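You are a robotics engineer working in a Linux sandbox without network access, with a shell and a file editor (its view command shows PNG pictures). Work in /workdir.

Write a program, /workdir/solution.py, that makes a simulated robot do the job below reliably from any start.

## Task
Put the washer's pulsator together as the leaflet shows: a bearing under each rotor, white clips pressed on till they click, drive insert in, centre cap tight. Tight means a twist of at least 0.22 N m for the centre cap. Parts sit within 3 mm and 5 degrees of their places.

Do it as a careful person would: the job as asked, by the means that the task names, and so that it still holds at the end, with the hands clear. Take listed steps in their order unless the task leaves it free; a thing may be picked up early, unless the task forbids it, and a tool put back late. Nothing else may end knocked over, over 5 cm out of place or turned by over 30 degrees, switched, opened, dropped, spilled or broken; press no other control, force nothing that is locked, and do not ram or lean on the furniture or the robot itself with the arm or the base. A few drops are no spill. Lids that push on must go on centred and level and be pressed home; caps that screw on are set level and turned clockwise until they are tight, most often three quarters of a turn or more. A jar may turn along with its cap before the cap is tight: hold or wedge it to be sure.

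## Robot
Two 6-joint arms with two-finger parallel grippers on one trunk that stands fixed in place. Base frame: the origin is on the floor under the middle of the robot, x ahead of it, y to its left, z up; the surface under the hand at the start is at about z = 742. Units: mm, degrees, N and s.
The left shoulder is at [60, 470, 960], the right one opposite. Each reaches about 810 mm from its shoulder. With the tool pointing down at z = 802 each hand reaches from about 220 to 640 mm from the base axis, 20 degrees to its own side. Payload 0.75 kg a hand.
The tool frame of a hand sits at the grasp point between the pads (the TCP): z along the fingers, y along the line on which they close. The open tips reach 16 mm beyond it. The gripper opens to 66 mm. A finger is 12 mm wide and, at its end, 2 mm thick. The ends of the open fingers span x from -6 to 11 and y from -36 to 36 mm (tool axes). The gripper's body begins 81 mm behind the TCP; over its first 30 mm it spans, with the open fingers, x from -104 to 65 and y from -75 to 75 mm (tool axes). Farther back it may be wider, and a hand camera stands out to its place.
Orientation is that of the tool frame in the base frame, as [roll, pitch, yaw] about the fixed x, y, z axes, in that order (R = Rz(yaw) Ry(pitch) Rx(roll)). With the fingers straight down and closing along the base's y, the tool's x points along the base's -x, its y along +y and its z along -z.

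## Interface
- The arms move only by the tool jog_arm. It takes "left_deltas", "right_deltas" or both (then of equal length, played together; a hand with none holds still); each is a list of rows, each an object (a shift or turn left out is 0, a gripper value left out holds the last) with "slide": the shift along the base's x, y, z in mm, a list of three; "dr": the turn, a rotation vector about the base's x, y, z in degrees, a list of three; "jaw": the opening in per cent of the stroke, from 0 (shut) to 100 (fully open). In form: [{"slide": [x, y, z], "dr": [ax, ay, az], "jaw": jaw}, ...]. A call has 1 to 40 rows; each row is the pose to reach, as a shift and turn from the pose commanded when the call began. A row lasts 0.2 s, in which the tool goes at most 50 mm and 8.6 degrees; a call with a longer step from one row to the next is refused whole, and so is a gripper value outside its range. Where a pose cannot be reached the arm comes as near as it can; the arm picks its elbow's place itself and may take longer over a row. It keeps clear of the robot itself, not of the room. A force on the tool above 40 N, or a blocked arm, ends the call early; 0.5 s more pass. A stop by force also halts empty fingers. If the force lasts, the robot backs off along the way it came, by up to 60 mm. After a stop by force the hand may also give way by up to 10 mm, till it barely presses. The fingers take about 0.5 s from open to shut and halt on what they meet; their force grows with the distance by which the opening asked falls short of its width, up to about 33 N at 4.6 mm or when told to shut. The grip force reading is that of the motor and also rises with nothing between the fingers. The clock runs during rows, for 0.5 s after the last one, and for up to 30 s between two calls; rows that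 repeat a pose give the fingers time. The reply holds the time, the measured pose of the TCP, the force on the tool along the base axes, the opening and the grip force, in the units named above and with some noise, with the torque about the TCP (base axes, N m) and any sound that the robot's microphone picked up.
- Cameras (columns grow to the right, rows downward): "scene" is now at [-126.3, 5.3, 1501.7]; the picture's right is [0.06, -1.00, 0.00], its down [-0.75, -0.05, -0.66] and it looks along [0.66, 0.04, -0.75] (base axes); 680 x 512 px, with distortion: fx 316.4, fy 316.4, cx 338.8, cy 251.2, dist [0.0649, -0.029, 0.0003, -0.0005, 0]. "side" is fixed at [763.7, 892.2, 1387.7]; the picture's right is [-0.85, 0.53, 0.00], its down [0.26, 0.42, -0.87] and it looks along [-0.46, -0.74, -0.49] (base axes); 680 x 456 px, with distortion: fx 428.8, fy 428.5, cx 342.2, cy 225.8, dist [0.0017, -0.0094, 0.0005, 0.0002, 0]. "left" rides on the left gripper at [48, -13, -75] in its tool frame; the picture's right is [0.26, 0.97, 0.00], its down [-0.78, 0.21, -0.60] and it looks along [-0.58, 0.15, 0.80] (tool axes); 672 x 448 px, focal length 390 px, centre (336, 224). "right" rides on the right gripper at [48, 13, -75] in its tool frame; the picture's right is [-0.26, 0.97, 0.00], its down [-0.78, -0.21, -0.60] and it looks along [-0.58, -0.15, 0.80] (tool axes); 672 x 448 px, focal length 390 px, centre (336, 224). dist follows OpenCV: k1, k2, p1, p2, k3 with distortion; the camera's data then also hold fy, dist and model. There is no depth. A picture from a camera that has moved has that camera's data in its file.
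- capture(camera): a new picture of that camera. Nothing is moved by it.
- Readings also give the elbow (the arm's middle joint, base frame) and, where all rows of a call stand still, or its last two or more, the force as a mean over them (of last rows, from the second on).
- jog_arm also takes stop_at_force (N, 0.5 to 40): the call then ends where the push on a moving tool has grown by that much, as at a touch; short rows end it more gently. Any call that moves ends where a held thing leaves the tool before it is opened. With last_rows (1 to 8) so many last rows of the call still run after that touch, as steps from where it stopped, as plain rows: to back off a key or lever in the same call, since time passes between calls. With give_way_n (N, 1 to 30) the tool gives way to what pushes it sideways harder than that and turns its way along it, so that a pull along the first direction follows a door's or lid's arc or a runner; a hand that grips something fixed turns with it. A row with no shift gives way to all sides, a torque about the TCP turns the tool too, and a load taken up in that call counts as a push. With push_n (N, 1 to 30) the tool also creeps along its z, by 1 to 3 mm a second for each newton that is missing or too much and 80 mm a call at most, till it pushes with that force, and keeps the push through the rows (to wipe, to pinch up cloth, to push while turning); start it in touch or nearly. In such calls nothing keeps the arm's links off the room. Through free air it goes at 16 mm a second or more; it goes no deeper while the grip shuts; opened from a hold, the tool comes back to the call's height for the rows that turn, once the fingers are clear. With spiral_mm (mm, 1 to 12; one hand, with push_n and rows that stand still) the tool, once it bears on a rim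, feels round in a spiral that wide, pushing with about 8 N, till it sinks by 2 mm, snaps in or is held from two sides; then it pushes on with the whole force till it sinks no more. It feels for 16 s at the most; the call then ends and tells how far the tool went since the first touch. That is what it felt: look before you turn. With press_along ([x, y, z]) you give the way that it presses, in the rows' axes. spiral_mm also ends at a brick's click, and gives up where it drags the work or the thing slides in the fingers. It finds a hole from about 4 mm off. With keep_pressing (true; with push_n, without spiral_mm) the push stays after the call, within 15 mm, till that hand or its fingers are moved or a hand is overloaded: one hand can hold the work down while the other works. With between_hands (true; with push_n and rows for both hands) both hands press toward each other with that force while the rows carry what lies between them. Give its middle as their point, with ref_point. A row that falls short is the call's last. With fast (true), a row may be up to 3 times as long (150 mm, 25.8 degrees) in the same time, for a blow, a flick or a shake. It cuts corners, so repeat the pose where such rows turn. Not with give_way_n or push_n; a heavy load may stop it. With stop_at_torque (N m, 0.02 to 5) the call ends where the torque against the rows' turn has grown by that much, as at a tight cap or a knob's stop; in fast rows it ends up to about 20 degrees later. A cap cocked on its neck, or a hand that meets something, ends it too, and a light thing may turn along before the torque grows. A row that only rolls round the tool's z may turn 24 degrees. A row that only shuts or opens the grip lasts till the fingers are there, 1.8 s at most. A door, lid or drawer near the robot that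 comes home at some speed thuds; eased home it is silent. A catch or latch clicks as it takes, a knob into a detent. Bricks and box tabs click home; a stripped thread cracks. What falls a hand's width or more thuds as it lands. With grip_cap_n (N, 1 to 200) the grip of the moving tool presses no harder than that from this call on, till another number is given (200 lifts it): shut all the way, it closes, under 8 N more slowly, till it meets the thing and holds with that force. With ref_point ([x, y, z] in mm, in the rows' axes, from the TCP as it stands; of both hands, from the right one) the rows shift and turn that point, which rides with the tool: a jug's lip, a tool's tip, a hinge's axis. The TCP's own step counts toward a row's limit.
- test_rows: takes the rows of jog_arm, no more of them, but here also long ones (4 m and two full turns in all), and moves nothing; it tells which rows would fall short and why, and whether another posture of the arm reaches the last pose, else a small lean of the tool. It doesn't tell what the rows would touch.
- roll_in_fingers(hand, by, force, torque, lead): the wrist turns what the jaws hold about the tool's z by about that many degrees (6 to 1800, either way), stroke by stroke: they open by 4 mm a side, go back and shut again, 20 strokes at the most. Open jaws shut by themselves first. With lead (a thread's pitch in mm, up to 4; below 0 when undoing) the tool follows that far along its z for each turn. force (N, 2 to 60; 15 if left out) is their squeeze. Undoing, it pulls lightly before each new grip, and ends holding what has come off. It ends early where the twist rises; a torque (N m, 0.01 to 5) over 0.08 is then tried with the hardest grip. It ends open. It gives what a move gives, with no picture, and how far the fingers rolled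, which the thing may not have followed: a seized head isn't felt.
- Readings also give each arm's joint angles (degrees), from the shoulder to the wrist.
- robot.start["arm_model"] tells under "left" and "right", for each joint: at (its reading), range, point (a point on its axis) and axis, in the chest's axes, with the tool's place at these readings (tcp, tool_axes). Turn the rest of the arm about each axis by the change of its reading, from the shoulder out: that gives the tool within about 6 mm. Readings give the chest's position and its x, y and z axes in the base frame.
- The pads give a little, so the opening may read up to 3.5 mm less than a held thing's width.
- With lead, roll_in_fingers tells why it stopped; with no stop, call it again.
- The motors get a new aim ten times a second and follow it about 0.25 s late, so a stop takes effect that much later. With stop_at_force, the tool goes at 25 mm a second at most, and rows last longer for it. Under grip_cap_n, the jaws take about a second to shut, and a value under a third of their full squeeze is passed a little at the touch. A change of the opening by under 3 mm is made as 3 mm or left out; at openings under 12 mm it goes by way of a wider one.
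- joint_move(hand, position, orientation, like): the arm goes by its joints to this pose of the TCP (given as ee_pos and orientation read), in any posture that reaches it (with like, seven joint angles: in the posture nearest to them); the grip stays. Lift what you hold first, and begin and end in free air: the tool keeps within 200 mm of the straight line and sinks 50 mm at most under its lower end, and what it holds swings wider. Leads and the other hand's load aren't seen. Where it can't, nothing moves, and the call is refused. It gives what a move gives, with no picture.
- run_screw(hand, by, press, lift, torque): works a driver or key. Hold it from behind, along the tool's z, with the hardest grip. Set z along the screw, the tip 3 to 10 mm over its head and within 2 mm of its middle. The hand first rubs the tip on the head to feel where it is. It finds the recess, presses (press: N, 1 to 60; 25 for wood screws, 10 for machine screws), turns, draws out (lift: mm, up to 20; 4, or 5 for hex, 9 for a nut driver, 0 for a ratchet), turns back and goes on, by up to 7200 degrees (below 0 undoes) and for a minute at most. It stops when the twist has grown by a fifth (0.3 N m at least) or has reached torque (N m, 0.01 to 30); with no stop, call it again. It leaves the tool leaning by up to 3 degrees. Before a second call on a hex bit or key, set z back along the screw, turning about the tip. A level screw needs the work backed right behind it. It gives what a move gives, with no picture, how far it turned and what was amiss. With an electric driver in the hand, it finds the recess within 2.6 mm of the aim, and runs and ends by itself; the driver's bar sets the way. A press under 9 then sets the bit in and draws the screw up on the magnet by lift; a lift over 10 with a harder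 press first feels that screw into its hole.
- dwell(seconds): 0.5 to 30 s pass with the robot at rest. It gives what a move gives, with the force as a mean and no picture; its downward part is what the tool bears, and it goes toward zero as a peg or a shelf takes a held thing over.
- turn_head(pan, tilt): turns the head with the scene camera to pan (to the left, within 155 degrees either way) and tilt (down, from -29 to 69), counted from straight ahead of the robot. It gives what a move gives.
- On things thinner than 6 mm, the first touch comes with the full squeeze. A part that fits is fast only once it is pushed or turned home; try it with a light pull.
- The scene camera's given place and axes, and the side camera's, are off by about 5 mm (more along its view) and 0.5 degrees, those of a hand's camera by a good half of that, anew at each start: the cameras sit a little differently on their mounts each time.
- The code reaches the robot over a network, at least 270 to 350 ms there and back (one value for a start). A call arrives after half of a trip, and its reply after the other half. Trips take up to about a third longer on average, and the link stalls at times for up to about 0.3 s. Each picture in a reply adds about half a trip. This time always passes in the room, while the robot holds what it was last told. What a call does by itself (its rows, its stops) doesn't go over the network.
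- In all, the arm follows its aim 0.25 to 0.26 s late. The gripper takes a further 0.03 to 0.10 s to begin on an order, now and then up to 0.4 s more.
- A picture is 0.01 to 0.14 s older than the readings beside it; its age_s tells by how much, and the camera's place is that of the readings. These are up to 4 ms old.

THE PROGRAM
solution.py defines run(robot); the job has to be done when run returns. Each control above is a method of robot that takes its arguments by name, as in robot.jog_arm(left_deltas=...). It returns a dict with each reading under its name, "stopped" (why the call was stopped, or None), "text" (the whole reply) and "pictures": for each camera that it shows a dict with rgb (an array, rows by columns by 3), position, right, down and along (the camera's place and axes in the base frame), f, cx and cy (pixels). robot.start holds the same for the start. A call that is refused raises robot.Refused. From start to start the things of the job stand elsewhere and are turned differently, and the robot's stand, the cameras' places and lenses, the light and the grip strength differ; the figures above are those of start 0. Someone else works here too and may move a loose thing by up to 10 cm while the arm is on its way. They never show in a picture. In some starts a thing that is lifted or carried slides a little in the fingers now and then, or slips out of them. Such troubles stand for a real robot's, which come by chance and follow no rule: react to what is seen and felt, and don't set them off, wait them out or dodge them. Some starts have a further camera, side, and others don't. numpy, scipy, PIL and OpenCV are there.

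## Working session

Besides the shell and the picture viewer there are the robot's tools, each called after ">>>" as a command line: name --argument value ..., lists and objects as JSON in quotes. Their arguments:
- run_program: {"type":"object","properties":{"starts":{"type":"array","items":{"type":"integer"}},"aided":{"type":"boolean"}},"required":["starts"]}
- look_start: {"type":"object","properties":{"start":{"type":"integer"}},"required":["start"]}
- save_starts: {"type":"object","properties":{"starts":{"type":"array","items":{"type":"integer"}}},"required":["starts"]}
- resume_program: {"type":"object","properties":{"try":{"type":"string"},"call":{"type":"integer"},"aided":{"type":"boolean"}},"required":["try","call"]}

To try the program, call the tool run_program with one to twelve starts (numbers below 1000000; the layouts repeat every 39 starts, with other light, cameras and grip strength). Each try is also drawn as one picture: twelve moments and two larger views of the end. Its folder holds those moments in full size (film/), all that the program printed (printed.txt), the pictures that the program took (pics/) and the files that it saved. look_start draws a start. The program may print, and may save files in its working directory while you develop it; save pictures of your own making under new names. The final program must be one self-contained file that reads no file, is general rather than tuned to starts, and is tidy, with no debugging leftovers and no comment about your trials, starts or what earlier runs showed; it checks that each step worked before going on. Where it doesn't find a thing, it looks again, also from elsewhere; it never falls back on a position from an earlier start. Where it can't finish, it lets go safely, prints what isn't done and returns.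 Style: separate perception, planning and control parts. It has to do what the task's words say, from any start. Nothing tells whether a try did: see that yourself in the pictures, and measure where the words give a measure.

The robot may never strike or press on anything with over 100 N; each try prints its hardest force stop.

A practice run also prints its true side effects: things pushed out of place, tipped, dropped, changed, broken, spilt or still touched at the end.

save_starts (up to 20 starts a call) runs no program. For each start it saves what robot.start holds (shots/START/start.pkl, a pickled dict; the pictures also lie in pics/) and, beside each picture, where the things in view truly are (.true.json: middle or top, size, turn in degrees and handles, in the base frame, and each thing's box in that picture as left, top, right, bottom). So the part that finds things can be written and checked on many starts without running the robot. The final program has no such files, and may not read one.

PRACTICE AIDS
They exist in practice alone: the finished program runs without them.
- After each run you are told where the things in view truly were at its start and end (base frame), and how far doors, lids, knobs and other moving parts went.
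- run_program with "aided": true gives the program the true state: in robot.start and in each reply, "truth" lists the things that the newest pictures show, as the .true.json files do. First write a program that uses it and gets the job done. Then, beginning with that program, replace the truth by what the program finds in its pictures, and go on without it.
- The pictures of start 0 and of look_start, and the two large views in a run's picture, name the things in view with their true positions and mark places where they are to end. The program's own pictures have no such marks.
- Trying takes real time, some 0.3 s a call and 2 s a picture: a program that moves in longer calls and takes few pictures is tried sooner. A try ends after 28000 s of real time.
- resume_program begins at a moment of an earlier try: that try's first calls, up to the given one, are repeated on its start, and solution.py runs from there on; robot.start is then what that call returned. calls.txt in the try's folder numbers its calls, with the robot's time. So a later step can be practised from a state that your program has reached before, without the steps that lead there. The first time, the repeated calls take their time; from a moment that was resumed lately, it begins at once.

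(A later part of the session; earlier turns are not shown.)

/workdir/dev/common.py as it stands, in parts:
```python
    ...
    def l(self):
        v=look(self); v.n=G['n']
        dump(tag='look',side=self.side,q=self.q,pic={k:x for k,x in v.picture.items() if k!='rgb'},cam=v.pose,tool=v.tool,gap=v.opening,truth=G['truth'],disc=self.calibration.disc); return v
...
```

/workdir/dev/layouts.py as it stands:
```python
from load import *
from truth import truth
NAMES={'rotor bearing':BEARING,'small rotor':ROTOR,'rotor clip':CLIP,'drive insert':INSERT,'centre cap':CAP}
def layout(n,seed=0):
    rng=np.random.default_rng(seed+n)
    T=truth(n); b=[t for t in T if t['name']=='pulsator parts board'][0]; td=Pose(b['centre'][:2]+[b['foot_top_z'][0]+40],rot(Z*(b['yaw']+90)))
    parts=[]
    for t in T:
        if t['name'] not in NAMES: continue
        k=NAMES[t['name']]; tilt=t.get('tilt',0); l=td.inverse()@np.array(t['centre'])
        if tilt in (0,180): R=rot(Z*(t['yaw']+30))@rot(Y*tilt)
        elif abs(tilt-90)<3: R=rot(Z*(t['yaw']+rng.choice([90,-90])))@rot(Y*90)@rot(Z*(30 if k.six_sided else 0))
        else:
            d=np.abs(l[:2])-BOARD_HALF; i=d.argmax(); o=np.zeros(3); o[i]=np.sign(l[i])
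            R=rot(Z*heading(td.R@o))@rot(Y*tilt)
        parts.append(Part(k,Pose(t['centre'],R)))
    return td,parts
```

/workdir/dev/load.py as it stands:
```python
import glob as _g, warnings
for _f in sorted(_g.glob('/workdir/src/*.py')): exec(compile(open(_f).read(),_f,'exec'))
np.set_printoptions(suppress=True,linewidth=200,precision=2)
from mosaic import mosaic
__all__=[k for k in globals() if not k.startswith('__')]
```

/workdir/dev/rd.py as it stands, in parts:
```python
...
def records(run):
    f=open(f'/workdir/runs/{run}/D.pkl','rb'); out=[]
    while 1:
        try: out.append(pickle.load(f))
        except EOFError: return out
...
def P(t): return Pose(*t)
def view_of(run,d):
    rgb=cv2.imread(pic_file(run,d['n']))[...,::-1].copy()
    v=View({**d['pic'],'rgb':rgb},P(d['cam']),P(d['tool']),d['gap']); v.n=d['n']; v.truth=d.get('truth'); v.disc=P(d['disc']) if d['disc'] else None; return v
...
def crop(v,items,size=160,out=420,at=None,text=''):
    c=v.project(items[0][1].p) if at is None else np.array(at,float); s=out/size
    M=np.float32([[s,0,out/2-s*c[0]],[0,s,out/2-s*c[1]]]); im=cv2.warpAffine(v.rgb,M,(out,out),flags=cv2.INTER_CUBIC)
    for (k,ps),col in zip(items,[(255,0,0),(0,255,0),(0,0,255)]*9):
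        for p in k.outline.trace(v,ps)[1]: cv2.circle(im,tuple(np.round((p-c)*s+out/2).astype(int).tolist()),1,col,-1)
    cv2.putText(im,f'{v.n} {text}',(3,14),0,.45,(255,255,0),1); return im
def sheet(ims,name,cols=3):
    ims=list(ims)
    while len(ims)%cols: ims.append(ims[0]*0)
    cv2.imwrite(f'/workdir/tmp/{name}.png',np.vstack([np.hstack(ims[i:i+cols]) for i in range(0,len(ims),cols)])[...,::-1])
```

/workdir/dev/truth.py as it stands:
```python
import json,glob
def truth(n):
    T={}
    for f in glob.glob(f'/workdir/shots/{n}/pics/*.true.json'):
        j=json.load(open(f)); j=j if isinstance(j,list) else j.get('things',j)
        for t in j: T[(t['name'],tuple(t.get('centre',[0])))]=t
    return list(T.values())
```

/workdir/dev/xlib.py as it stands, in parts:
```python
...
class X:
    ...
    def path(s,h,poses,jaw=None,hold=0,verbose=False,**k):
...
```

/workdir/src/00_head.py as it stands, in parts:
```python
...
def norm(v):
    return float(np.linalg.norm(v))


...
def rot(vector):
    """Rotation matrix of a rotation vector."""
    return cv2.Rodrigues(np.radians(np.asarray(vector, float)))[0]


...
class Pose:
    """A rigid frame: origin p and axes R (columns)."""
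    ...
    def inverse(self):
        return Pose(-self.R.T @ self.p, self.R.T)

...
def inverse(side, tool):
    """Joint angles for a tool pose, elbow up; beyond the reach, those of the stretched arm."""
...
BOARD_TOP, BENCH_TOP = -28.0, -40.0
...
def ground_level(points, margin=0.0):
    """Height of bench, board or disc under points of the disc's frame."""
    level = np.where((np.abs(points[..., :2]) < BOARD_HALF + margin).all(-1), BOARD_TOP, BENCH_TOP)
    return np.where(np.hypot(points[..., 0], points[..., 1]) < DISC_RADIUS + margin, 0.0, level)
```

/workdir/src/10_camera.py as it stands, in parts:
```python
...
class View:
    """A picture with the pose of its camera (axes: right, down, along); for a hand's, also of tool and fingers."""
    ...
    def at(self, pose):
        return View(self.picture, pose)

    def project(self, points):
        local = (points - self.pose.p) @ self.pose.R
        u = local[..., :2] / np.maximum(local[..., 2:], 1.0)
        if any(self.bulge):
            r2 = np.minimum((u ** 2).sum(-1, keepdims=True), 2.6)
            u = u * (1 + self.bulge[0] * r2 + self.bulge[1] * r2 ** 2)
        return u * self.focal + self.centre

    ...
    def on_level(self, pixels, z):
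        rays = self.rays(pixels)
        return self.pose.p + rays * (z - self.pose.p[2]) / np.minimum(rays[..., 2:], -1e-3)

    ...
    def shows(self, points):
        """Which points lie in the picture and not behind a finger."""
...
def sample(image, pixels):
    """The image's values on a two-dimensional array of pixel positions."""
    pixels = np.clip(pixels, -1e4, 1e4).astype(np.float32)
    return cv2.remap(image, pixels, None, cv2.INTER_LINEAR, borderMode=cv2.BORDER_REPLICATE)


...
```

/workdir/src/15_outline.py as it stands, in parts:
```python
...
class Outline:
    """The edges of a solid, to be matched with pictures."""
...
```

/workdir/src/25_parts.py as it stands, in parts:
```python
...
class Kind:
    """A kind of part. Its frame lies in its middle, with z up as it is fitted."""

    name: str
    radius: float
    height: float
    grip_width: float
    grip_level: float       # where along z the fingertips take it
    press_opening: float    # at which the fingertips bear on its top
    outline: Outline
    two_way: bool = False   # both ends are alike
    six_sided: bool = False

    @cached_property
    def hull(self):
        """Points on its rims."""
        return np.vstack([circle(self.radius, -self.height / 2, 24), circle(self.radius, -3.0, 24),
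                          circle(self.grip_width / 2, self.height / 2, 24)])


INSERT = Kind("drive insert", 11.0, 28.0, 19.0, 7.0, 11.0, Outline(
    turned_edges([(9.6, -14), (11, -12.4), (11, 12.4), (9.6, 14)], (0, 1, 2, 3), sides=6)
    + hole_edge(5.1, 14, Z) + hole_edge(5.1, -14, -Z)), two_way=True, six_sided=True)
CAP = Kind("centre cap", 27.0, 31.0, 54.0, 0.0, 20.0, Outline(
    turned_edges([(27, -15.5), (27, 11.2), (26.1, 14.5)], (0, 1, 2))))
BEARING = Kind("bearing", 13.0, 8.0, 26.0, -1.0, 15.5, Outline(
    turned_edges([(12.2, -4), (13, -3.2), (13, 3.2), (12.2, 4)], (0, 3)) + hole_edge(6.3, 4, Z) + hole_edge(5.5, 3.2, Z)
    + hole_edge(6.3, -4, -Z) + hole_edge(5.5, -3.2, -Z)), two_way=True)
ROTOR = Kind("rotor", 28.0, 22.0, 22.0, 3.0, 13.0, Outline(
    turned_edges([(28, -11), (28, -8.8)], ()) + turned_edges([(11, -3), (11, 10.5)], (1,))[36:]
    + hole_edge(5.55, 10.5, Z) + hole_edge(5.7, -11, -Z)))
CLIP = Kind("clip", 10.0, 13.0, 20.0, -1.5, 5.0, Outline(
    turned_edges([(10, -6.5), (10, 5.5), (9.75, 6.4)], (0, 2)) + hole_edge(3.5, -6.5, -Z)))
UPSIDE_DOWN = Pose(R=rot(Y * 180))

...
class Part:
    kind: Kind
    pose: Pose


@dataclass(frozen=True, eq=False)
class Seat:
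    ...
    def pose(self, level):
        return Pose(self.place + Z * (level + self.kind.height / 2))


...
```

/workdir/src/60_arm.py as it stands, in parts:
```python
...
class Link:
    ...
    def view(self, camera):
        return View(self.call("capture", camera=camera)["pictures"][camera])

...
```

>>> run_program --starts '[39,41,42,45,47,53,54,56,57,62,68,71]' --aided true

```text
start 39: the program ran to its end; ended at 229 s after 83 calls; force stops 0; side effects: none; picture: runs/017_start39/film.png
truly, at the start (base frame, mm): rotor bearing middle [407.0, 220.0, 766.0], turned -102.0 degrees; small rotor middle [425.0, 378.0, 769.0], turned -156.0 degrees; rotor bearing middle [495.0, 201.0, 766.0], turned -102.0 degrees; small rotor middle [662.0, 139.0, 768.0], turned 144.0 degrees; rotor bearing middle [584.0, 183.0, 766.0], turned -102.0 degrees; small rotor middle [648.0, 368.0, 769.0], turned -30.0 degrees; drive insert middle [318.0, -441.0, 756.0], turned -175.0 degrees; rotor clip middle [599.0, -228.0, 753.0], turned 53.0 degrees; rotor clip middle [206.0, -291.0, 753.0], turned -27.0 degrees; rotor clip middle [428.0, -470.0, 756.0], turned -134.0 degrees; centre cap middle [390.0, -333.0, 774.0], turned -68.0 degrees; pulsator disc middle [461.0, -11.0, 791.0], turned -102.0 degrees; pulsator parts board middle [461.0, -11.0, 759.0], turned -102.0 degrees; teal t-shirt middle [660.0, -419.0, 776.0], its own corners (two of the hem, then the upper outer ends) [[716.0, -415.0, 748.0], [691.0, -474.0, 747.0], [647.0, -518.0, 748.0], [619.0, -394.0, 747.0]], the middle of its top edge [653.0, -473.0, 774.0], 21% lying open
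truly, at the end (base frame, mm): rotor bearing middle [407.0, 220.0, 766.0], turned -102.0 degrees; small rotor middle [425.0, 378.0, 769.0], turned -156.0 degrees; rotor bearing middle [495.0, 201.0, 766.0], turned -102.0 degrees; small rotor middle [662.0, 139.0, 768.0], turned 144.0 degrees; rotor bearing middle [584.0, 183.0, 766.0], turned -102.0 degrees; small rotor middle [648.0, 368.0, 769.0], turned -30.0 degrees; drive insert middle [318.0, -441.0, 756.0], turned -175.0 degrees; rotor clip middle [599.0, -228.0, 753.0], turned 53.0 degrees; rotor clip middle [206.0, -291.0, 753.0], turned -27.0 degrees; rotor clip middle [428.0, -470.0, 756.0], turned -134.0 degrees; centre cap middle [390.0, -333.0, 774.0], turned -68.0 degrees; teal t-shirt middle [660.0, -419.0, 776.0], its own corners (two of the hem, then the upper outer ends) [[716.0, -415.0, 748.0], [691.0, -474.0, 747.0], [647.0, -518.0, 748.0], [619.0, -394.0, 747.0]], the middle of its top edge [653.0, -473.0, 774.0], 21% lying open; pulsator disc middle [461.0, -11.0, 791.0], turned -102.0 degrees; pulsator parts board middle [461.0, -11.0, 759.0], turned -102.0 degrees

start 41: the program ran to its end; ended at 240 s after 83 calls; force stops 0; side effects: none; picture: runs/017_start41/film.png
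truly, at the start (base frame, mm): rotor bearing middle [389.0, 168.0, 758.0], turned -94.0 degrees; small rotor middle [326.0, 344.0, 757.0], turned -134.0 degrees; rotor bearing middle [479.0, 162.0, 758.0], turned -94.0 degrees; small rotor middle [322.0, 226.0, 758.0], turned 76.0 degrees; rotor bearing middle [569.0, 156.0, 758.0], turned -94.0 degrees; small rotor middle [626.0, 347.0, 761.0], turned 131.0 degrees; drive insert middle [318.0, -435.0, 764.0], turned -127.0 degrees; rotor clip middle [456.0, -236.0, 756.0], turned -16.0 degrees; rotor clip middle [653.0, -184.0, 744.0], turned -109.0 degrees; rotor clip middle [268.0, -222.0, 744.0], turned -90.0 degrees; centre cap middle [282.0, -298.0, 761.0], turned 6.0 degrees; pulsator disc middle [475.0, -53.0, 783.0], turned -94.0 degrees; pulsator parts board middle [475.0, -53.0, 751.0], turned -94.0 degrees
truly, at the end (base frame, mm): rotor bearing middle [389.0, 168.0, 758.0], turned -94.0 degrees; small rotor middle [326.0, 344.0, 757.0], turned -134.0 degrees; rotor bearing middle [479.0, 162.0, 758.0], turned -94.0 degrees; small rotor middle [322.0, 226.0, 758.0], turned 76.0 degrees; rotor bearing middle [569.0, 156.0, 758.0], turned -94.0 degrees; small rotor middle [626.0, 347.0, 761.0], turned 131.0 degrees; drive insert middle [318.0, -435.0, 764.0], turned -127.0 degrees; rotor clip middle [456.0, -236.0, 756.0], turned -16.0 degrees; rotor clip middle [653.0, -184.0, 744.0], turned -109.0 degrees; rotor clip middle [268.0, -222.0, 744.0], turned -90.0 degrees; centre cap middle [282.0, -298.0, 761.0], turned 6.0 degrees; pulsator disc middle [475.0, -53.0, 783.0], turned -94.0 degrees; pulsator parts board middle [475.0, -53.0, 751.0], turned -94.0 degrees; teal t-shirt middle [730.0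, -428.0, 767.0], its own corners (two of the hem, then the upper outer ends) [[785.0, -416.0, 739.0], [768.0, -478.0, 739.0], [731.0, -529.0, 739.0], [686.0, -410.0, 739.0]], the middle of its top edge [731.0, -483.0, 765.0], 21% lying open

start 42: the program ran to its end; ended at 211 s after 77 calls; force stops 0; side effects: none; picture: runs/017_start42/film.png
truly, at the start (base frame, mm): rotor bearing middle [430.0, 222.0, 759.0], turned -91.0 degrees; small rotor middle [397.0, 425.0, 762.0], turned 179.0 degrees; rotor bearing middle [520.0, 220.0, 759.0], turned -91.0 degrees; small rotor middle [568.0, 311.0, 762.0], turned -27.0 degrees; rotor bearing middle [610.0, 218.0, 759.0], turned -91.0 degrees; small rotor middle [587.0, 414.0, 762.0], turned 9.0 degrees; drive insert middle [600.0, -308.0, 765.0], turned -93.0 degrees; rotor clip middle [365.0, -296.0, 758.0], turned -118.0 degrees; rotor clip middle [324.0, -354.0, 746.0], turned -42.0 degrees; rotor clip middle [711.0, 151.0, 746.0], turned 23.0 degrees; centre cap middle [564.0, -380.0, 767.0], turned 164.0 degrees; pulsator disc middle [524.0, 5.0, 785.0], turned -91.0 degrees
truly, at the end (base frame, mm): rotor bearing middle [430.0, 222.0, 759.0], turned -91.0 degrees; small rotor middle [397.0, 425.0, 762.0], turned 179.0 degrees; rotor bearing middle [520.0, 220.0, 759.0], turned -91.0 degrees; small rotor middle [568.0, 311.0, 762.0], turned -27.0 degrees; rotor bearing middle [610.0, 218.0, 759.0], turned -91.0 degrees; small rotor middle [587.0, 414.0, 762.0], turned 9.0 degrees; drive insert middle [600.0, -308.0, 765.0], turned -93.0 degrees; rotor clip middle [365.0, -296.0, 758.0], turned -118.0 degrees; rotor clip middle [324.0, -354.0, 746.0], turned -42.0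 degrees; rotor clip middle [711.0, 151.0, 746.0], turned 23.0 degrees; centre cap middle [564.0, -380.0, 767.0], turned 164.0 degrees; teal t-shirt middle [794.0, -360.0, 769.0], its own corners (two of the hem, then the upper outer ends) [[849.0, -346.0, 741.0], [835.0, -408.0, 741.0], [800.0, -460.0, 741.0], [749.0, -343.0, 740.0]], the middle of its top edge [798.0, -415.0, 767.0], 21% lying open; pulsator disc middle [524.0, 5.0, 785.0], turned -91.0 degrees; pulsator parts board middle [524.0, 5.0, 752.0], turned -91.0 degrees

start 45: the program ran to its end; ended at 226 s after 79 calls; force stops 0; side effects: none; picture: runs/017_start45/film.png
truly, at the start (base frame, mm): rotor bearing middle [251.0, 361.0, 751.0], turned -77.0 degrees; small rotor middle [205.0, 424.0, 754.0], turned -91.0 degrees; rotor bearing middle [339.0, 382.0, 751.0], turned -77.0 degrees; small rotor middle [372.0, 480.0, 754.0], turned -58.0 degrees; rotor bearing middle [427.0, 402.0, 751.0], turned -77.0 degrees; small rotor middle [378.0, 610.0, 751.0], turned 173.0 degrees; drive insert middle [431.0, -181.0, 757.0], turned -127.0 degrees; rotor clip middle [397.0, -275.0, 741.0], turned 15.0 degrees; rotor clip middle [445.0, -109.0, 749.0], turned -8.0 degrees; rotor clip middle [330.0, -179.0, 749.0], turned 105.0 degrees; centre cap middle [583.0, 12.0, 758.0], turned -12.0 degrees; pulsator disc middle [397.0, 175.0, 776.0], turned -77.0 degrees; pulsator parts board middle [397.0, 175.0, 744.0], turned -77.0 degrees; pulsator leaflet middle [714.0, 267.0, 864.0], turned -87.0 degrees
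truly, at the end (base frame, mm): rotor bearing middle [251.0, 361.0, 751.0], turned -77.0 degrees; small rotor middle [205.0, 424.0, 754.0], turned -91.0 degrees; rotor bearing middle [339.0, 382.0, 751.0], turned -77.0 degrees; small rotor middle [372.0, 480.0, 754.0], turned -58.0 degrees; rotor bearing middle [427.0, 402.0, 751.0], turned -77.0 degrees; small rotor middle [378.0, 610.0, 751.0], turned 173.0 degrees; drive insert middle [431.0, -181.0, 757.0], turned -127.0 degrees; rotor clip middle [397.0, -275.0, 741.0], turned 15.0 degrees; rotor clip middle [445.0, -109.0, 749.0], turned -8.0 degrees; rotor clip middle [330.0, -179.0, 749.0], turned 105.0 degrees; centre cap middle [583.0, 12.0, 758.0], turned -12.0 degrees; teal t-shirt middle [750.0, -111.0, 760.0], its own corners (two of the hem, then the upper outer ends) [[799.0, -84.0, 732.0], [801.0, -148.0, 732.0], [780.0, -207.0, 733.0], [702.0, -106.0, 732.0]], the middle of its top edge [766.0, -163.0, 758.0], 21% lying open; pulsator disc middle [397.0, 175.0, 776.0], turned -77.0 degrees; pulsator parts board middle [397.0, 175.0, 744.0], turned -77.0 degrees

start 47: the program ran to its end; ended at 208 s after 74 calls; force stops 0; side effects: none; picture: runs/017_start47/film.png
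truly, at the start (base frame, mm): rotor bearing middle [249.0, 447.0, 761.0], turned -55.0 degrees; rotor bearing middle [323.0, 498.0, 761.0], turned -55.0 degrees; rotor bearing middle [397.0, 549.0, 761.0], turned -55.0 degrees; small rotor middle [248.0, 659.0, 764.0], turned -62.0 degrees; drive insert middle [707.0, 296.0, 751.0], turned -6.0 degrees; rotor clip middle [328.0, 169.0, 748.0], turned 174.0 degrees; rotor clip middle [730.0, 126.0, 760.0], turned 125.0 degrees; centre cap middle [719.0, 210.0, 769.0], turned -54.0 degrees; pulsator disc middle [453.0, 327.0, 787.0], turned -55.0 degrees; pulsator parts board middle [453.0, 327.0, 754.0], turned -55.0 degrees
truly, at the end (base frame, mm): rotor bearing middle [247.0, 446.0, 761.0], turned -55.0 degrees; rotor bearing middle [321.0, 497.0, 761.0], turned -55.0 degrees; small rotor middle [246.0, 658.0, 764.0], turned -62.0 degrees; rotor clip middle [328.0, 169.0, 748.0], turned 174.0 degrees; rotor clip middle [728.0, 126.0, 760.0], turned 125.0 degrees; centre cap middle [717.0, 209.0, 769.0], turned -53.0 degrees; teal t-shirt middle [886.0, 191.0, 771.0], its own corners (two of the hem, then the upper outer ends) [[922.0, 234.0, 743.0], [948.0, 176.0, 743.0], [950.0, 113.0, 743.0], [840.0, 178.0, 742.0]], the middle of its top edge [921.0, 148.0, 769.0], 21% lying open; pulsator disc middle [451.0, 326.0, 787.0], turned -55.0 degrees; pulsator parts board middle [451.0, 326.0, 754.0], turned -55.0 degrees; pulsator leaflet middle [724.0, 515.0, 874.0], turned -47.0 degrees

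start 53: the program ran to its end; ended at 221 s after 79 calls; force stops 0; side effects: none; picture: runs/017_start53/film.png
truly, at the start (base frame, mm): rotor bearing middle [316.0, 220.0, 756.0], turned -79.0 degrees; small rotor middle [257.0, 334.0, 759.0], turned 138.0 degrees; rotor bearing middle [404.0, 238.0, 756.0], turned -79.0 degrees; small rotor middle [473.0, 470.0, 756.0], turned -12.0 degrees; rotor bearing middle [492.0, 255.0, 756.0], turned -79.0 degrees; small rotor middle [491.0, 362.0, 759.0], turned 33.0 degrees; drive insert middle [292.0, -102.0, 746.0], turned -176.0 degrees; rotor clip middle [635.0, -337.0, 755.0], turned -89.0 degrees; rotor clip middle [584.0, -203.0, 755.0], turned 160.0 degrees; rotor clip middle [505.0, -335.0, 755.0], turned 19.0 degrees; centre cap middle [397.0, -272.0, 764.0], turned -149.0 degrees; pulsator disc middle [455.0, 28.0, 782.0], turned -79.0 degrees; pulsator parts board middle [455.0, 28.0, 749.0], turned -79.0 degrees
truly, at the end (base frame, mm): rotor bearing middle [316.0, 220.0, 756.0], turned -79.0 degrees; small rotor middle [257.0, 334.0, 759.0], turned 138.0 degrees; rotor bearing middle [404.0, 238.0, 756.0], turned -79.0 degrees; small rotor middle [473.0, 470.0, 756.0], turned -12.0 degrees; rotor bearing middle [492.0, 255.0, 756.0], turned -79.0 degrees; small rotor middle [491.0, 362.0, 759.0], turned 33.0 degrees; drive insert middle [292.0, -102.0, 746.0], turned -176.0 degrees; rotor clip middle [635.0, -337.0, 755.0], turned -89.0 degrees; rotor clip middle [584.0, -203.0, 755.0], turned 160.0 degrees; rotor clip middle [505.0, -335.0, 755.0], turned 19.0 degrees; centre cap middle [397.0, -272.0, 764.0], turned -149.0 degrees; teal t-shirt middle [797.0,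 -270.0, 766.0], its own corners (two of the hem, then the upper outer ends) [[848.0, -244.0, 738.0], [847.0, -308.0, 738.0], [824.0, -366.0, 738.0], [750.0, -263.0, 737.0]], the middle of its top edge [812.0, -322.0, 764.0], 21% lying open; pulsator disc middle [455.0, 28.0, 782.0], turned -79.0 degrees; pulsator parts board middle [455.0, 28.0, 749.0], turned -79.0 degrees

start 54: the program ran to its end; ended at 227 s after 79 calls; force stops 0; side effects: none; picture: runs/017_start54/film.png
truly, at the start (base frame, mm): rotor bearing middle [459.0, 203.0, 764.0], turned -95.0 degrees; small rotor middle [382.0, 228.0, 762.0], turned 101.0 degrees; rotor bearing middle [549.0, 195.0, 764.0], turned -95.0 degrees; small rotor middle [509.0, 374.0, 767.0], turned 73.0 degrees; rotor bearing middle [638.0, 187.0, 764.0], turned -95.0 degrees; small rotor middle [603.0, 257.0, 767.0], turned -22.0 degrees; drive insert middle [470.0, -230.0, 770.0], turned -47.0 degrees; rotor clip middle [639.0, -225.0, 763.0], turned 77.0 degrees; rotor clip middle [349.0, -238.0, 756.0], turned 120.0 degrees; rotor clip middle [522.0, -274.0, 763.0], turned 175.0 degrees; centre cap middle [374.0, -375.0, 772.0], turned 177.0 degrees; pulsator disc middle [539.0, -20.0, 789.0], turned -95.0 degrees; pulsator parts board middle [539.0, -20.0, 757.0], turned -95.0 degrees
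truly, at the end (base frame, mm): rotor bearing middle [459.0, 203.0, 764.0], turned -95.0 degrees; small rotor middle [382.0, 228.0, 762.0], turned 101.0 degrees; rotor bearing middle [549.0, 195.0, 764.0], turned -95.0 degrees; small rotor middle [509.0, 374.0, 767.0], turned 73.0 degrees; rotor bearing middle [638.0, 187.0, 764.0], turned -95.0 degrees; small rotor middle [603.0, 257.0, 767.0], turned -22.0 degrees; drive insert middle [470.0, -230.0, 770.0], turned -47.0 degrees; rotor clip middle [639.0, -225.0, 763.0], turned 77.0 degrees; rotor clip middle [349.0, -238.0, 756.0], turned 120.0 degrees; rotor clip middle [522.0, -274.0, 763.0], turned 175.0 degrees; centre cap middle [374.0, -375.0, 772.0], turned 177.0 degrees; teal t-shirt middle [785.0, -402.0, 774.0], its own corners (two of the hem, then the upper outer ends) [[841.0, -391.0, 746.0], [823.0, -452.0, 745.0], [784.0, -502.0, 746.0], [741.0, -382.0, 745.0]], the middle of its top edge [785.0, -456.0, 772.0], 21% lying open; pulsator disc middle [539.0, -20.0, 789.0], turned -95.0 degrees; pulsator parts board middle [539.0, -20.0, 757.0], turned -95.0 degrees

start 56: the program ran to its end; ended at 222 s after 79 calls; force stops 0; side effects: none; picture: runs/017_start56/film.png
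truly, at the start (base frame, mm): rotor bearing middle [400.0, 194.0, 758.0], turned -92.0 degrees; small rotor middle [617.0, 281.0, 761.0], turned -4.0 degrees; rotor bearing middle [490.0, 190.0, 758.0], turned -92.0 degrees; small rotor middle [318.0, 231.0, 756.0], turned -117.0 degrees; rotor bearing middle [580.0, 187.0, 758.0], turned -92.0 degrees; small rotor middle [534.0, 250.0, 761.0], turned -86.0 degrees; drive insert middle [338.0, -291.0, 764.0], turned -14.0 degrees; rotor clip middle [317.0, -140.0, 750.0], turned 153.0 degrees; rotor clip middle [413.0, -333.0, 757.0], turned -179.0 degrees; rotor clip middle [404.0, -435.0, 757.0], turned 112.0 degrees; centre cap middle [611.0, -341.0, 766.0], turned -173.0 degrees; pulsator disc middle [492.0, -25.0, 783.0], turned -92.0 degrees; pulsator parts board middle [492.0, -25.0, 751.0], turned -92.0 degrees
truly, at the end (base frame, mm): rotor bearing middle [400.0, 194.0, 758.0], turned -92.0 degrees; small rotor middle [617.0, 281.0, 761.0], turned -4.0 degrees; rotor bearing middle [490.0, 190.0, 758.0], turned -92.0 degrees; small rotor middle [318.0, 231.0, 756.0], turned -117.0 degrees; rotor bearing middle [580.0, 187.0, 758.0], turned -92.0 degrees; small rotor middle [534.0, 250.0, 761.0], turned -86.0 degrees; drive insert middle [338.0, -291.0, 764.0], turned -14.0 degrees; rotor clip middle [317.0, -140.0, 750.0], turned 153.0 degrees; rotor clip middle [413.0, -333.0, 757.0], turned -179.0 degrees; rotor clip middle [404.0, -435.0, 757.0], turned 112.0 degrees; centre cap middle [611.0, -341.0, 766.0], turned -173.0 degrees; teal t-shirt middle [756.0, -394.0, 768.0], its own corners (two of the hem, then the upper outer ends) [[811.0, -380.0, 740.0], [796.0, -442.0, 739.0], [760.0,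 -494.0, 740.0], [711.0, -376.0, 739.0]], the middle of its top edge [759.0, -448.0, 766.0], 21% lying open; pulsator disc middle [492.0, -25.0, 783.0], turned -92.0 degrees; pulsator parts board middle [492.0, -25.0, 751.0], turned -92.0 degrees

start 57: the program ran to its end; ended at 223 s after 81 calls; force stops 0; side effects: none; picture: runs/017_start57/film.png
truly, at the start (base frame, mm): rotor bearing middle [438.0, 297.0, 767.0], turned -100.0 degrees; small rotor middle [369.0, 339.0, 766.0], turned -57.0 degrees; rotor bearing middle [526.0, 282.0, 767.0], turned -100.0 degrees; small rotor middle [668.0, 473.0, 768.0], turned -147.0 degrees; rotor bearing middle [615.0, 267.0, 767.0], turned -100.0 degrees; small rotor middle [497.0, 371.0, 770.0], turned 153.0 degrees; drive insert middle [413.0, -382.0, 757.0], turned -8.0 degrees; rotor clip middle [658.0, -138.0, 754.0], turned 35.0 degrees; rotor clip middle [388.0, -111.0, 766.0], turned 3.0 degrees; rotor clip middle [318.0, -101.0, 766.0], turned -11.0 degrees; centre cap middle [533.0, -220.0, 775.0], turned 42.0 degrees; pulsator disc middle [500.0, 68.0, 792.0], turned -100.0 degrees; pulsator parts board middle [500.0, 68.0, 760.0], turned -100.0 degrees
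truly, at the end (base frame, mm): rotor bearing middle [438.0, 297.0, 767.0], turned -100.0 degrees; small rotor middle [369.0, 339.0, 766.0], turned -57.0 degrees; rotor bearing middle [526.0, 282.0, 767.0], turned -100.0 degrees; small rotor middle [668.0, 473.0, 768.0], turned -147.0 degrees; rotor bearing middle [615.0, 267.0, 767.0], turned -100.0 degrees; small rotor middle [497.0, 371.0, 770.0], turned 153.0 degrees; drive insert middle [413.0, -382.0, 757.0], turned -8.0 degrees; rotor clip middle [658.0, -138.0, 754.0], turned 35.0 degrees; rotor clip middle [388.0, -111.0, 766.0], turned 3.0 degrees; rotor clip middle [318.0, -101.0, 766.0], turned -11.0 degrees; centre cap middle [533.0, -220.0, 775.0], turned 42.0 degrees; teal t-shirt middle [714.0, -332.0, 776.0], its own corners (two of the hem, then the upper outer ends) [[770.0, -326.0, 749.0], [747.0, -385.0, 748.0], [705.0, -432.0, 749.0], [672.0, -308.0, 748.0]], the middle of its top edge [709.0, -386.0, 774.0], 21% lying open; pulsator disc middle [500.0, 68.0, 792.0], turned -100.0 degrees; pulsator parts board middle [500.0, 68.0, 760.0], turned -100.0 degrees

start 62: the program ran to its end; ended at 220 s after 79 calls; force stops 0; side effects: none; picture: runs/017_start62/film.png
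truly, at the start (base frame, mm): rotor bearing middle [356.0, 288.0, 769.0], turned -87.0 degrees; small rotor middle [320.0, 435.0, 772.0], turned 13.0 degrees; rotor bearing middle [446.0, 293.0, 769.0], turned -87.0 degrees; small rotor middle [413.0, 448.0, 772.0], turned -27.0 degrees; rotor bearing middle [536.0, 297.0, 769.0], turned -87.0 degrees; small rotor middle [624.0, 415.0, 768.0], turned 17.0 degrees; drive insert middle [547.0, -169.0, 775.0], turned -178.0 degrees; rotor clip middle [442.0, -294.0, 767.0], turned 138.0 degrees; rotor clip middle [629.0, -222.0, 767.0], turned -19.0 degrees; rotor clip middle [525.0, -89.0, 767.0], turned 170.0 degrees; centre cap middle [307.0, -188.0, 773.0], turned 87.0 degrees; pulsator disc middle [467.0, 78.0, 794.0], turned -87.0 degrees; pulsator parts board middle [467.0, 78.0, 762.0], turned -87.0 degrees
truly, at the end (base frame, mm): rotor bearing middle [356.0, 288.0, 769.0], turned -87.0 degrees; small rotor middle [320.0, 435.0, 772.0], turned 13.0 degrees; rotor bearing middle [446.0, 293.0, 769.0], turned -87.0 degrees; small rotor middle [413.0, 448.0, 772.0], turned -27.0 degrees; rotor bearing middle [536.0, 297.0, 769.0], turned -87.0 degrees; small rotor middle [624.0, 415.0, 768.0], turned 17.0 degrees; drive insert middle [547.0, -169.0, 775.0], turned -178.0 degrees; rotor clip middle [442.0, -294.0, 767.0], turned 138.0 degrees; rotor clip middle [629.0, -222.0, 767.0], turned -19.0 degrees; rotor clip middle [525.0, -89.0, 767.0], turned 170.0 degrees; centre cap middle [307.0, -188.0, 773.0], turned 87.0 degrees; teal t-shirt middle [763.0, -265.0, 778.0], its own corners (two of the hem, then the upper outer ends) [[817.0, -247.0, 750.0], [807.0, -310.0, 750.0], [776.0, -365.0, 751.0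], [717.0, -252.0, 750.0]], the middle of its top edge [771.0, -319.0, 776.0], 21% lying open; pulsator disc middle [467.0, 78.0, 794.0], turned -87.0 degrees; pulsator parts board middle [467.0, 78.0, 762.0], turned -87.0 degrees

start 68: the program ran to its end; ended at 219 s after 79 calls; force stops 0; side effects: none; picture: runs/017_start68/film.png
truly, at the start (base frame, mm): rotor bearing middle [310.0, 238.0, 751.0], turned -84.0 degrees; small rotor middle [447.0, 454.0, 754.0], turned 46.0 degrees; rotor bearing middle [399.0, 248.0, 751.0], turned -84.0 degrees; small rotor middle [250.0, 436.0, 754.0], turned -152.0 degrees; rotor bearing middle [489.0, 258.0, 751.0], turned -84.0 degrees; small rotor middle [573.0, 281.0, 752.0], turned -174.0 degrees; drive insert middle [586.0, -146.0, 757.0], turned 136.0 degrees; rotor clip middle [497.0, -394.0, 741.0], turned 174.0 degrees; rotor clip middle [512.0, -151.0, 749.0], turned 30.0 degrees; rotor clip middle [608.0, -193.0, 749.0], turned -98.0 degrees; centre cap middle [327.0, -366.0, 758.0], turned 175.0 degrees; pulsator disc middle [433.0, 36.0, 776.0], turned -84.0 degrees; pulsator parts board middle [433.0, 36.0, 744.0], turned -84.0 degrees
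truly, at the end (base frame, mm): rotor bearing middle [310.0, 238.0, 751.0], turned -84.0 degrees; small rotor middle [447.0, 454.0, 754.0], turned 46.0 degrees; rotor bearing middle [399.0, 248.0, 751.0], turned -84.0 degrees; small rotor middle [250.0, 436.0, 754.0], turned -152.0 degrees; rotor bearing middle [489.0, 258.0, 751.0], turned -84.0 degrees; small rotor middle [573.0, 281.0, 752.0], turned -174.0 degrees; drive insert middle [586.0, -146.0, 757.0], turned 136.0 degrees; rotor clip middle [497.0, -394.0, 741.0], turned 174.0 degrees; rotor clip middle [512.0, -151.0, 749.0], turned 30.0 degrees; rotor clip middle [608.0, -193.0, 749.0], turned -98.0 degrees; centre cap middle [327.0, -366.0, 758.0], turned 175.0 degrees; teal t-shirt middle [749.0, -289.0, 760.0], its own corners (two of the hem, then the upper outer ends) [[802.0, -268.0, 732.0], [796.0, -332.0, 732.0], [768.0, -388.0, 732.0], [703.0, -279.0, 732.0]], the middle of its top edge [760.0, -343.0, 758.0], 21% lying open; pulsator disc middle [433.0, 36.0, 776.0], turned -84.0 degrees; pulsator parts board middle [433.0, 36.0, 744.0], turned -84.0 degrees

start 71: the program ran to its end; ended at 215 s after 77 calls; force stops 0; side effects: none; picture: runs/017_start71/film.png
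truly, at the start (base frame, mm): rotor bearing middle [397.0, 187.0, 764.0], turned -102.0 degrees; small rotor middle [672.0, 290.0, 767.0], turned 57.0 degrees; rotor bearing middle [485.0, 169.0, 764.0], turned -102.0 degrees; small rotor middle [518.0, 358.0, 767.0], turned 113.0 degrees; rotor bearing middle [573.0, 150.0, 764.0], turned -102.0 degrees; small rotor middle [529.0, 229.0, 767.0], turned 130.0 degrees; drive insert middle [373.0, -255.0, 770.0], turned -137.0 degrees; rotor clip middle [416.0, -345.0, 763.0], turned 99.0 degrees; rotor clip middle [513.0, -340.0, 763.0], turned 128.0 degrees; rotor clip middle [349.0, -355.0, 763.0], turned -51.0 degrees; centre cap middle [237.0, -249.0, 770.0], turned 144.0 degrees; pulsator disc middle [451.0, -44.0, 790.0], turned -102.0 degrees; pulsator parts board middle [451.0, -44.0, 757.0], turned -102.0 degrees; teal t-shirt middle [651.0, -451.0, 774.0], its own corners (two of the hem, then the upper outer ends) [[708.0, -447.0, 746.0], [682.0, -506.0, 746.0], [639.0, -551.0, 746.0], [610.0, -427.0, 745.0]], the middle of its top edge [645.0, -505.0, 772.0], 21% lying open; pulsator leaflet middle [782.0, -125.0, 877.0], turned -108.0 degrees
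truly, at the end (base frame, mm): rotor bearing middle [397.0, 187.0, 764.0], turned -102.0 degrees; small rotor middle [672.0, 290.0, 767.0], turned 57.0 degrees; rotor bearing middle [485.0, 169.0, 764.0], turned -102.0 degrees; small rotor middle [518.0, 358.0, 767.0], turned 113.0 degrees; rotor bearing middle [573.0, 150.0, 764.0], turned -102.0 degrees; small rotor middle [529.0, 229.0, 767.0], turned 130.0 degrees; drive insert middle [373.0, -255.0, 770.0], turned -137.0 degrees; rotor clip middle [416.0, -345.0, 763.0], turned 99.0 degrees; rotor clip middle [513.0, -340.0, 763.0], turned 128.0 degrees; rotor clip middle [349.0, -355.0, 763.0], turned -51.0 degrees; centre cap middle [237.0, -249.0, 770.0], turned 144.0 degrees; teal t-shirt middle [651.0, -451.0, 774.0], its own corners (two of the hem, then the upper outer ends) [[708.0, -447.0, 746.0], [682.0, -506.0, 746.0], [639.0, -551.0, 746.0], [610.0, -427.0, 745.0]], the middle of its top edge [645.0, -505.0, 772.0], 21% lying open; pulsator disc middle [451.0, -44.0, 790.0], turned -102.0 degrees; pulsator parts board middle [451.0, -44.0, 757.0], turned -102.0 degrees
```

```bash
cd /workdir/runs && for r in 017_*; do echo $r $(grep -E "calibrated" $r/log.txt | awk '{print $4}') $(grep -cE "survey.*None|no view" $r/log.txt) $(grep -c '!!' $r/log.txt) $(tail -1 $r/log.txt); done; grep -h '!!' 017_*/log.txt | cut -c6-200 | sort | uniq -c | sort -rn | head
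```

```text
017_start39 7 7 0 0 83 t 228.3
017_start41 7 7 0 0 83 t 239.6
017_start42 7 7 0 0 77 t 210.5
017_start45 7 6 0 0 79 t 225.1
017_start47 7 4 0 0 74 t 207.5
017_start53 7 7 0 0 79 t 220.2
017_start54 7 7 0 0 79 t 226.1
017_start56 6 7 0 0 79 t 221.7
017_start57 7 7 0 0 81 t 222.8
017_start62 7 7 0 0 79 t 219.8
017_start68 7 7 0 0 79 t 218.7
017_start71 7 7 0 0 77 t 214.7
```

```bash
cd /workdir/dev && cat > ds.py <<'E'
from rd import *
from layouts import NAMES
RUNS=sorted(os.path.basename(r) for r in glob.glob('/workdir/runs/017_*'))
def tagged(run,tags):
    out=[]; last=None
    for d in records(run):
        if d['tag']=='look': last=d
        elif d['tag'] in tags: out.append((d,view_of(run,last)))
    return out
@functools.cache
def true_parts(run):
    """kind, position in the calibrated frame, tilt, yaw"""
    R=[d for d in records(run) if d['tag']=='look']; T={}
    for d in R:
        for t in d['truth'] or []:
            if 'centre' in t: T[(t['name'],tuple(np.round(np.array(t['centre'])/1)))]=t
    T=list(T.values()); b=[t for t in T if t['name']=='pulsator parts board'][-1]; td=Pose(b['centre'][:2]+[b['foot_top_z'][0]+40],rot(Z*(b['yaw']+90))); disc=P(R[-1]['disc']); out=[]
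    for t in T:
        if t['name'] in NAMES:
            p=disc@td.inverse()@np.array(t['centre'])
            if all(norm(p-o[1])>6 for o in out): out.append((NAMES[t['name']],p,t['tilt'],t['yaw']))
    return out
E
python3 - <<'E'
from ds import *
ims=[cv2.resize(v.rgb,None,fx=.66,fy=.66,interpolation=cv2.INTER_AREA) for d,v in tagged('017_start39',['survey'])]
sheet(ims,'a')
print([len(true_parts(r)) for r in RUNS])
E
```

```text
[11, 11, 11, 11, 10, 11, 11, 11, 11, 11, 11, 11]
```

View /workdir/tmp/a.png

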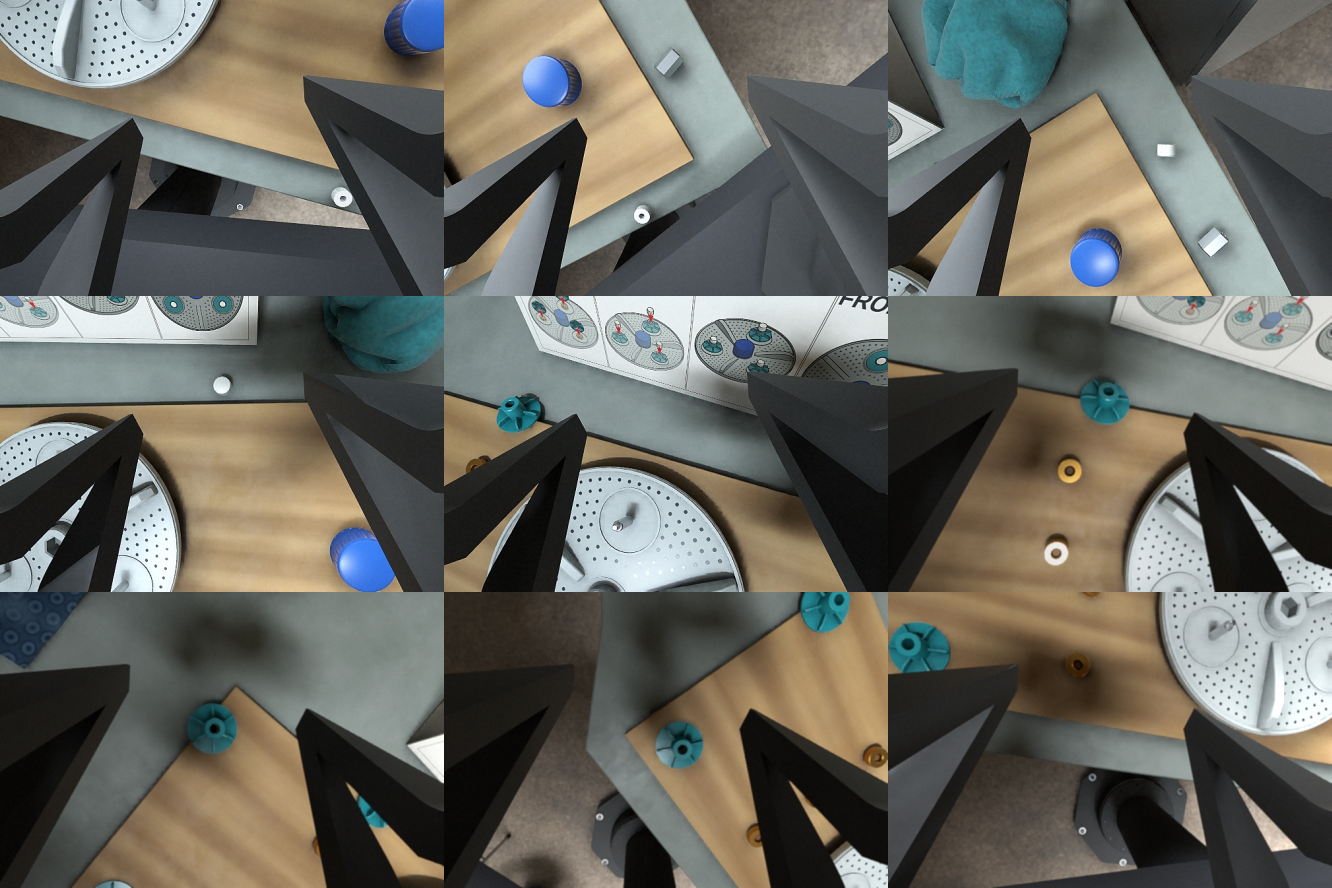

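```bash
cd /workdir && python3 - <<'E'
s=open('src/25_parts.py').read()
s=s.replace('''    outline: Outline
    two_way''','''    tilts: tuple            # at which it may come to rest
    outline: Outline
    two_way''')
s=s.replace('7.0, 11.0, Outline(','7.0, 11.0, (0, 60, 90), Outline(').replace('0.0, 20.0, Outline(','0.0, 20.0, (0, 18, 90, 180), Outline(')
s=s.replace('-1.0, 15.5, Outline(','-1.0, 15.5, (0, 30), Outline(').replace('3.0, 13.0, Outline(','3.0, 13.0, (0, 20, 128, 180), Outline(').replace('-1.5, 5.0, Outline(','-1.5, 5.0, (0, 45, 90, 135, 180), Outline(')
s=s.replace('UPSIDE_DOWN = ','KINDS = (INSERT, CAP, BEARING, ROTOR, CLIP)\nUPSIDE_DOWN = ')
s=s.replace('''    kind: Kind
    pose: Pose

''','''    kind: Kind
    pose: Pose
    match: float = 1.0

''',1)
open('src/25_parts.py','w').write(s)
s=open('dev/rd.py').read().replace('KINDS={','BYNAME={'); open('dev/rd.py','w').write(s)
E
cat > src/30_find.py <<'E'


# ---- Loose parts ---------------------------------------------------------------------

def find_lumps(view, disc):
    """Points on bench, board and disc around which edges run in all directions, as they do around a small thing."""
    scale = view.focal[0] / (view.pose.p[2] - disc.p[2])
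    edges = View({**view.picture, "rgb": cv2.medianBlur(view.rgb, int(7 * scale) | 1)}, view.pose).edges
    local, lumps = view.at(disc.inverse() @ view.pose), []
    for size, least in ((7.0, 0.035), (18.0, 0.03)):
        spread = (cv2.GaussianBlur(np.linalg.norm(edges, axis=2), (0, 0), size * scale)
                  - np.linalg.norm(cv2.GaussianBlur(edges, (0, 0), size * scale), axis=2))
        peaks = np.argwhere((spread == ndimage.maximum_filter(spread, int(3 * size * scale))) & (spread > least))
        for pixel in peaks[:, ::-1]:
            point = local.on_level(pixel, 8.0)
            if ground_level(point) < 0:
                point = local.on_level(pixel, BOARD_TOP + 4)
            if -250 < point[0] < 250 and abs(point[1]) < 600 and view.shows(disc @ point):
                lumps.append((disc @ point, size, spread[tuple(pixel[::-1])]))
    return lumps
E
cd dev; python3 - <<'E'
from ds import *
import collections,time
S=collections.defaultdict(list); F=[]; C=collections.defaultdict(list); t0=time.time(); nv=0; cover=collections.Counter()
for run in RUNS:
    for d,v in tagged(run,['survey']):
        L=find_lumps(v,v.disc); nv+=1; used=set()
        for i,(k,p,tilt,yaw) in enumerate(true_parts(run)):
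            sc=v.focal[0]/(v.pose.inverse()@p)[2]
            ds=np.array([norm(v.project(l[0])-v.project(p))/sc for l in L]+[99]); used|=set(np.flatnonzero(ds<k.radius+12)); cover[run,i,k.name]+=0
            if v.shows(p+k.hull).mean()<.85: continue
            cover[run,i,k.name]+=1
            size=7 if k.radius<20 else 18
            c=[(l[2],dd) for l,dd in zip(L,ds) if l[1]==size and dd<k.radius+5]
            S[k.name].append(max(c,default=(0,0)))
            C[k.name].append(np.median(sample(v.tones,v.project(p+k.hull*.6)[None])[0],0))
        F+=[(l[1],l[2],norm((l[0]-v.disc.p)[:2])<145) for j,l in enumerate(L) if j not in used]
for k,s in S.items(): s=np.array(s); print(k,len(s),'strength',np.percentile(s[:,0],[0,5,20,50]).round(3).tolist(),'off',np.percentile(s[:,1],[50,90,100]),'tones',np.percentile(C[k],[0,50,100],axis=0).T.round(2).tolist())
F=np.array(F)
for size in (7,18):
    for on in (0,1): f=F[(F[:,0]==size)&(F[:,2]==on)]; print(size,on,len(f)/nv,np.percentile(f[:,1],[50,90,100]).round(3).tolist())
print((time.time()-t0)/nv,[k for k,c in cover.items() if c==0])
E
```

```text
drive insert 18 strength [0.0, 0.201, 0.249, 0.438] off [ 6.66 14.41 15.58] tones [[4.65, 5.03, 5.63], [-0.06, 0.03, 0.17], [-0.01, 0.01, 0.04]]
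clip 55 strength [0.0, 0.218, 0.24, 0.266] off [ 6.55 10.98 13.24] tones [[5.38, 5.61, 5.63], [-0.03, 0.0, 0.06], [-0.01, 0.0, 0.02]]
centre cap 12 strength [0.0, 0.082, 0.158, 0.173] off [15.99 28.89 29.93] tones [[4.78, 4.98, 5.15], [-0.64, -0.53, -0.48], [-0.1, -0.04, 0.03]]
rotor 49 strength [0.0, 0.195, 0.258, 0.289] off [ 7.49 15.01 32.39] tones [[4.23, 4.77, 5.08], [-0.64, -0.44, 0.07], [0.01, 0.31, 0.45]]
bearing 51 strength [0.26, 0.305, 0.351, 0.386] off [ 4.31  9.64 15.45] tones [[4.0, 4.88, 5.63], [0.0, 0.49, 0.58], [0.0, 0.14, 0.19]]
7 0 13.212962962962964 [0.073, 0.222, 0.462]
7 1 2.3518518518518516 [0.171, 0.334, 0.477]
18 0 2.4166666666666665 [0.098, 0.174, 0.234]
18 1 0.8888888888888888 [0.168, 0.284, 0.325]
0.13695124122831556 [('017_start53', 10, 'centre cap'), ('017_start56', 10, 'centre cap'), ('017_start62', 5, 'rotor'), ('017_start62', 8, 'clip')]
```

```bash
cd /workdir/dev; python3 - <<'E'
from ds import *
ims=[]
for run in RUNS:
    for d,v in tagged(run,['survey']):
        L=find_lumps(v,v.disc)
        for i,(k,p,tilt,yaw) in enumerate(true_parts(run)):
            sc=v.focal[0]/(v.pose.inverse()@p)[2]
            ds=np.array([norm(v.project(l[0])-v.project(p))/sc for l in L]+[99])
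            if v.shows(p+k.hull).mean()<.85: continue
            size=7 if k.radius<20 else 18
            c=max([l[2] for l,dd in zip(L,ds) if l[1]==size and dd<k.radius+5],default=0)
            if c<.15: ims.append(crop(v,[(k,Pose(p))],150,240,text=f'{run[-2:]} {k.name} {ds.min():.0f}'))
sheet(ims,'a',5)
E
```

```text
(no output)
```

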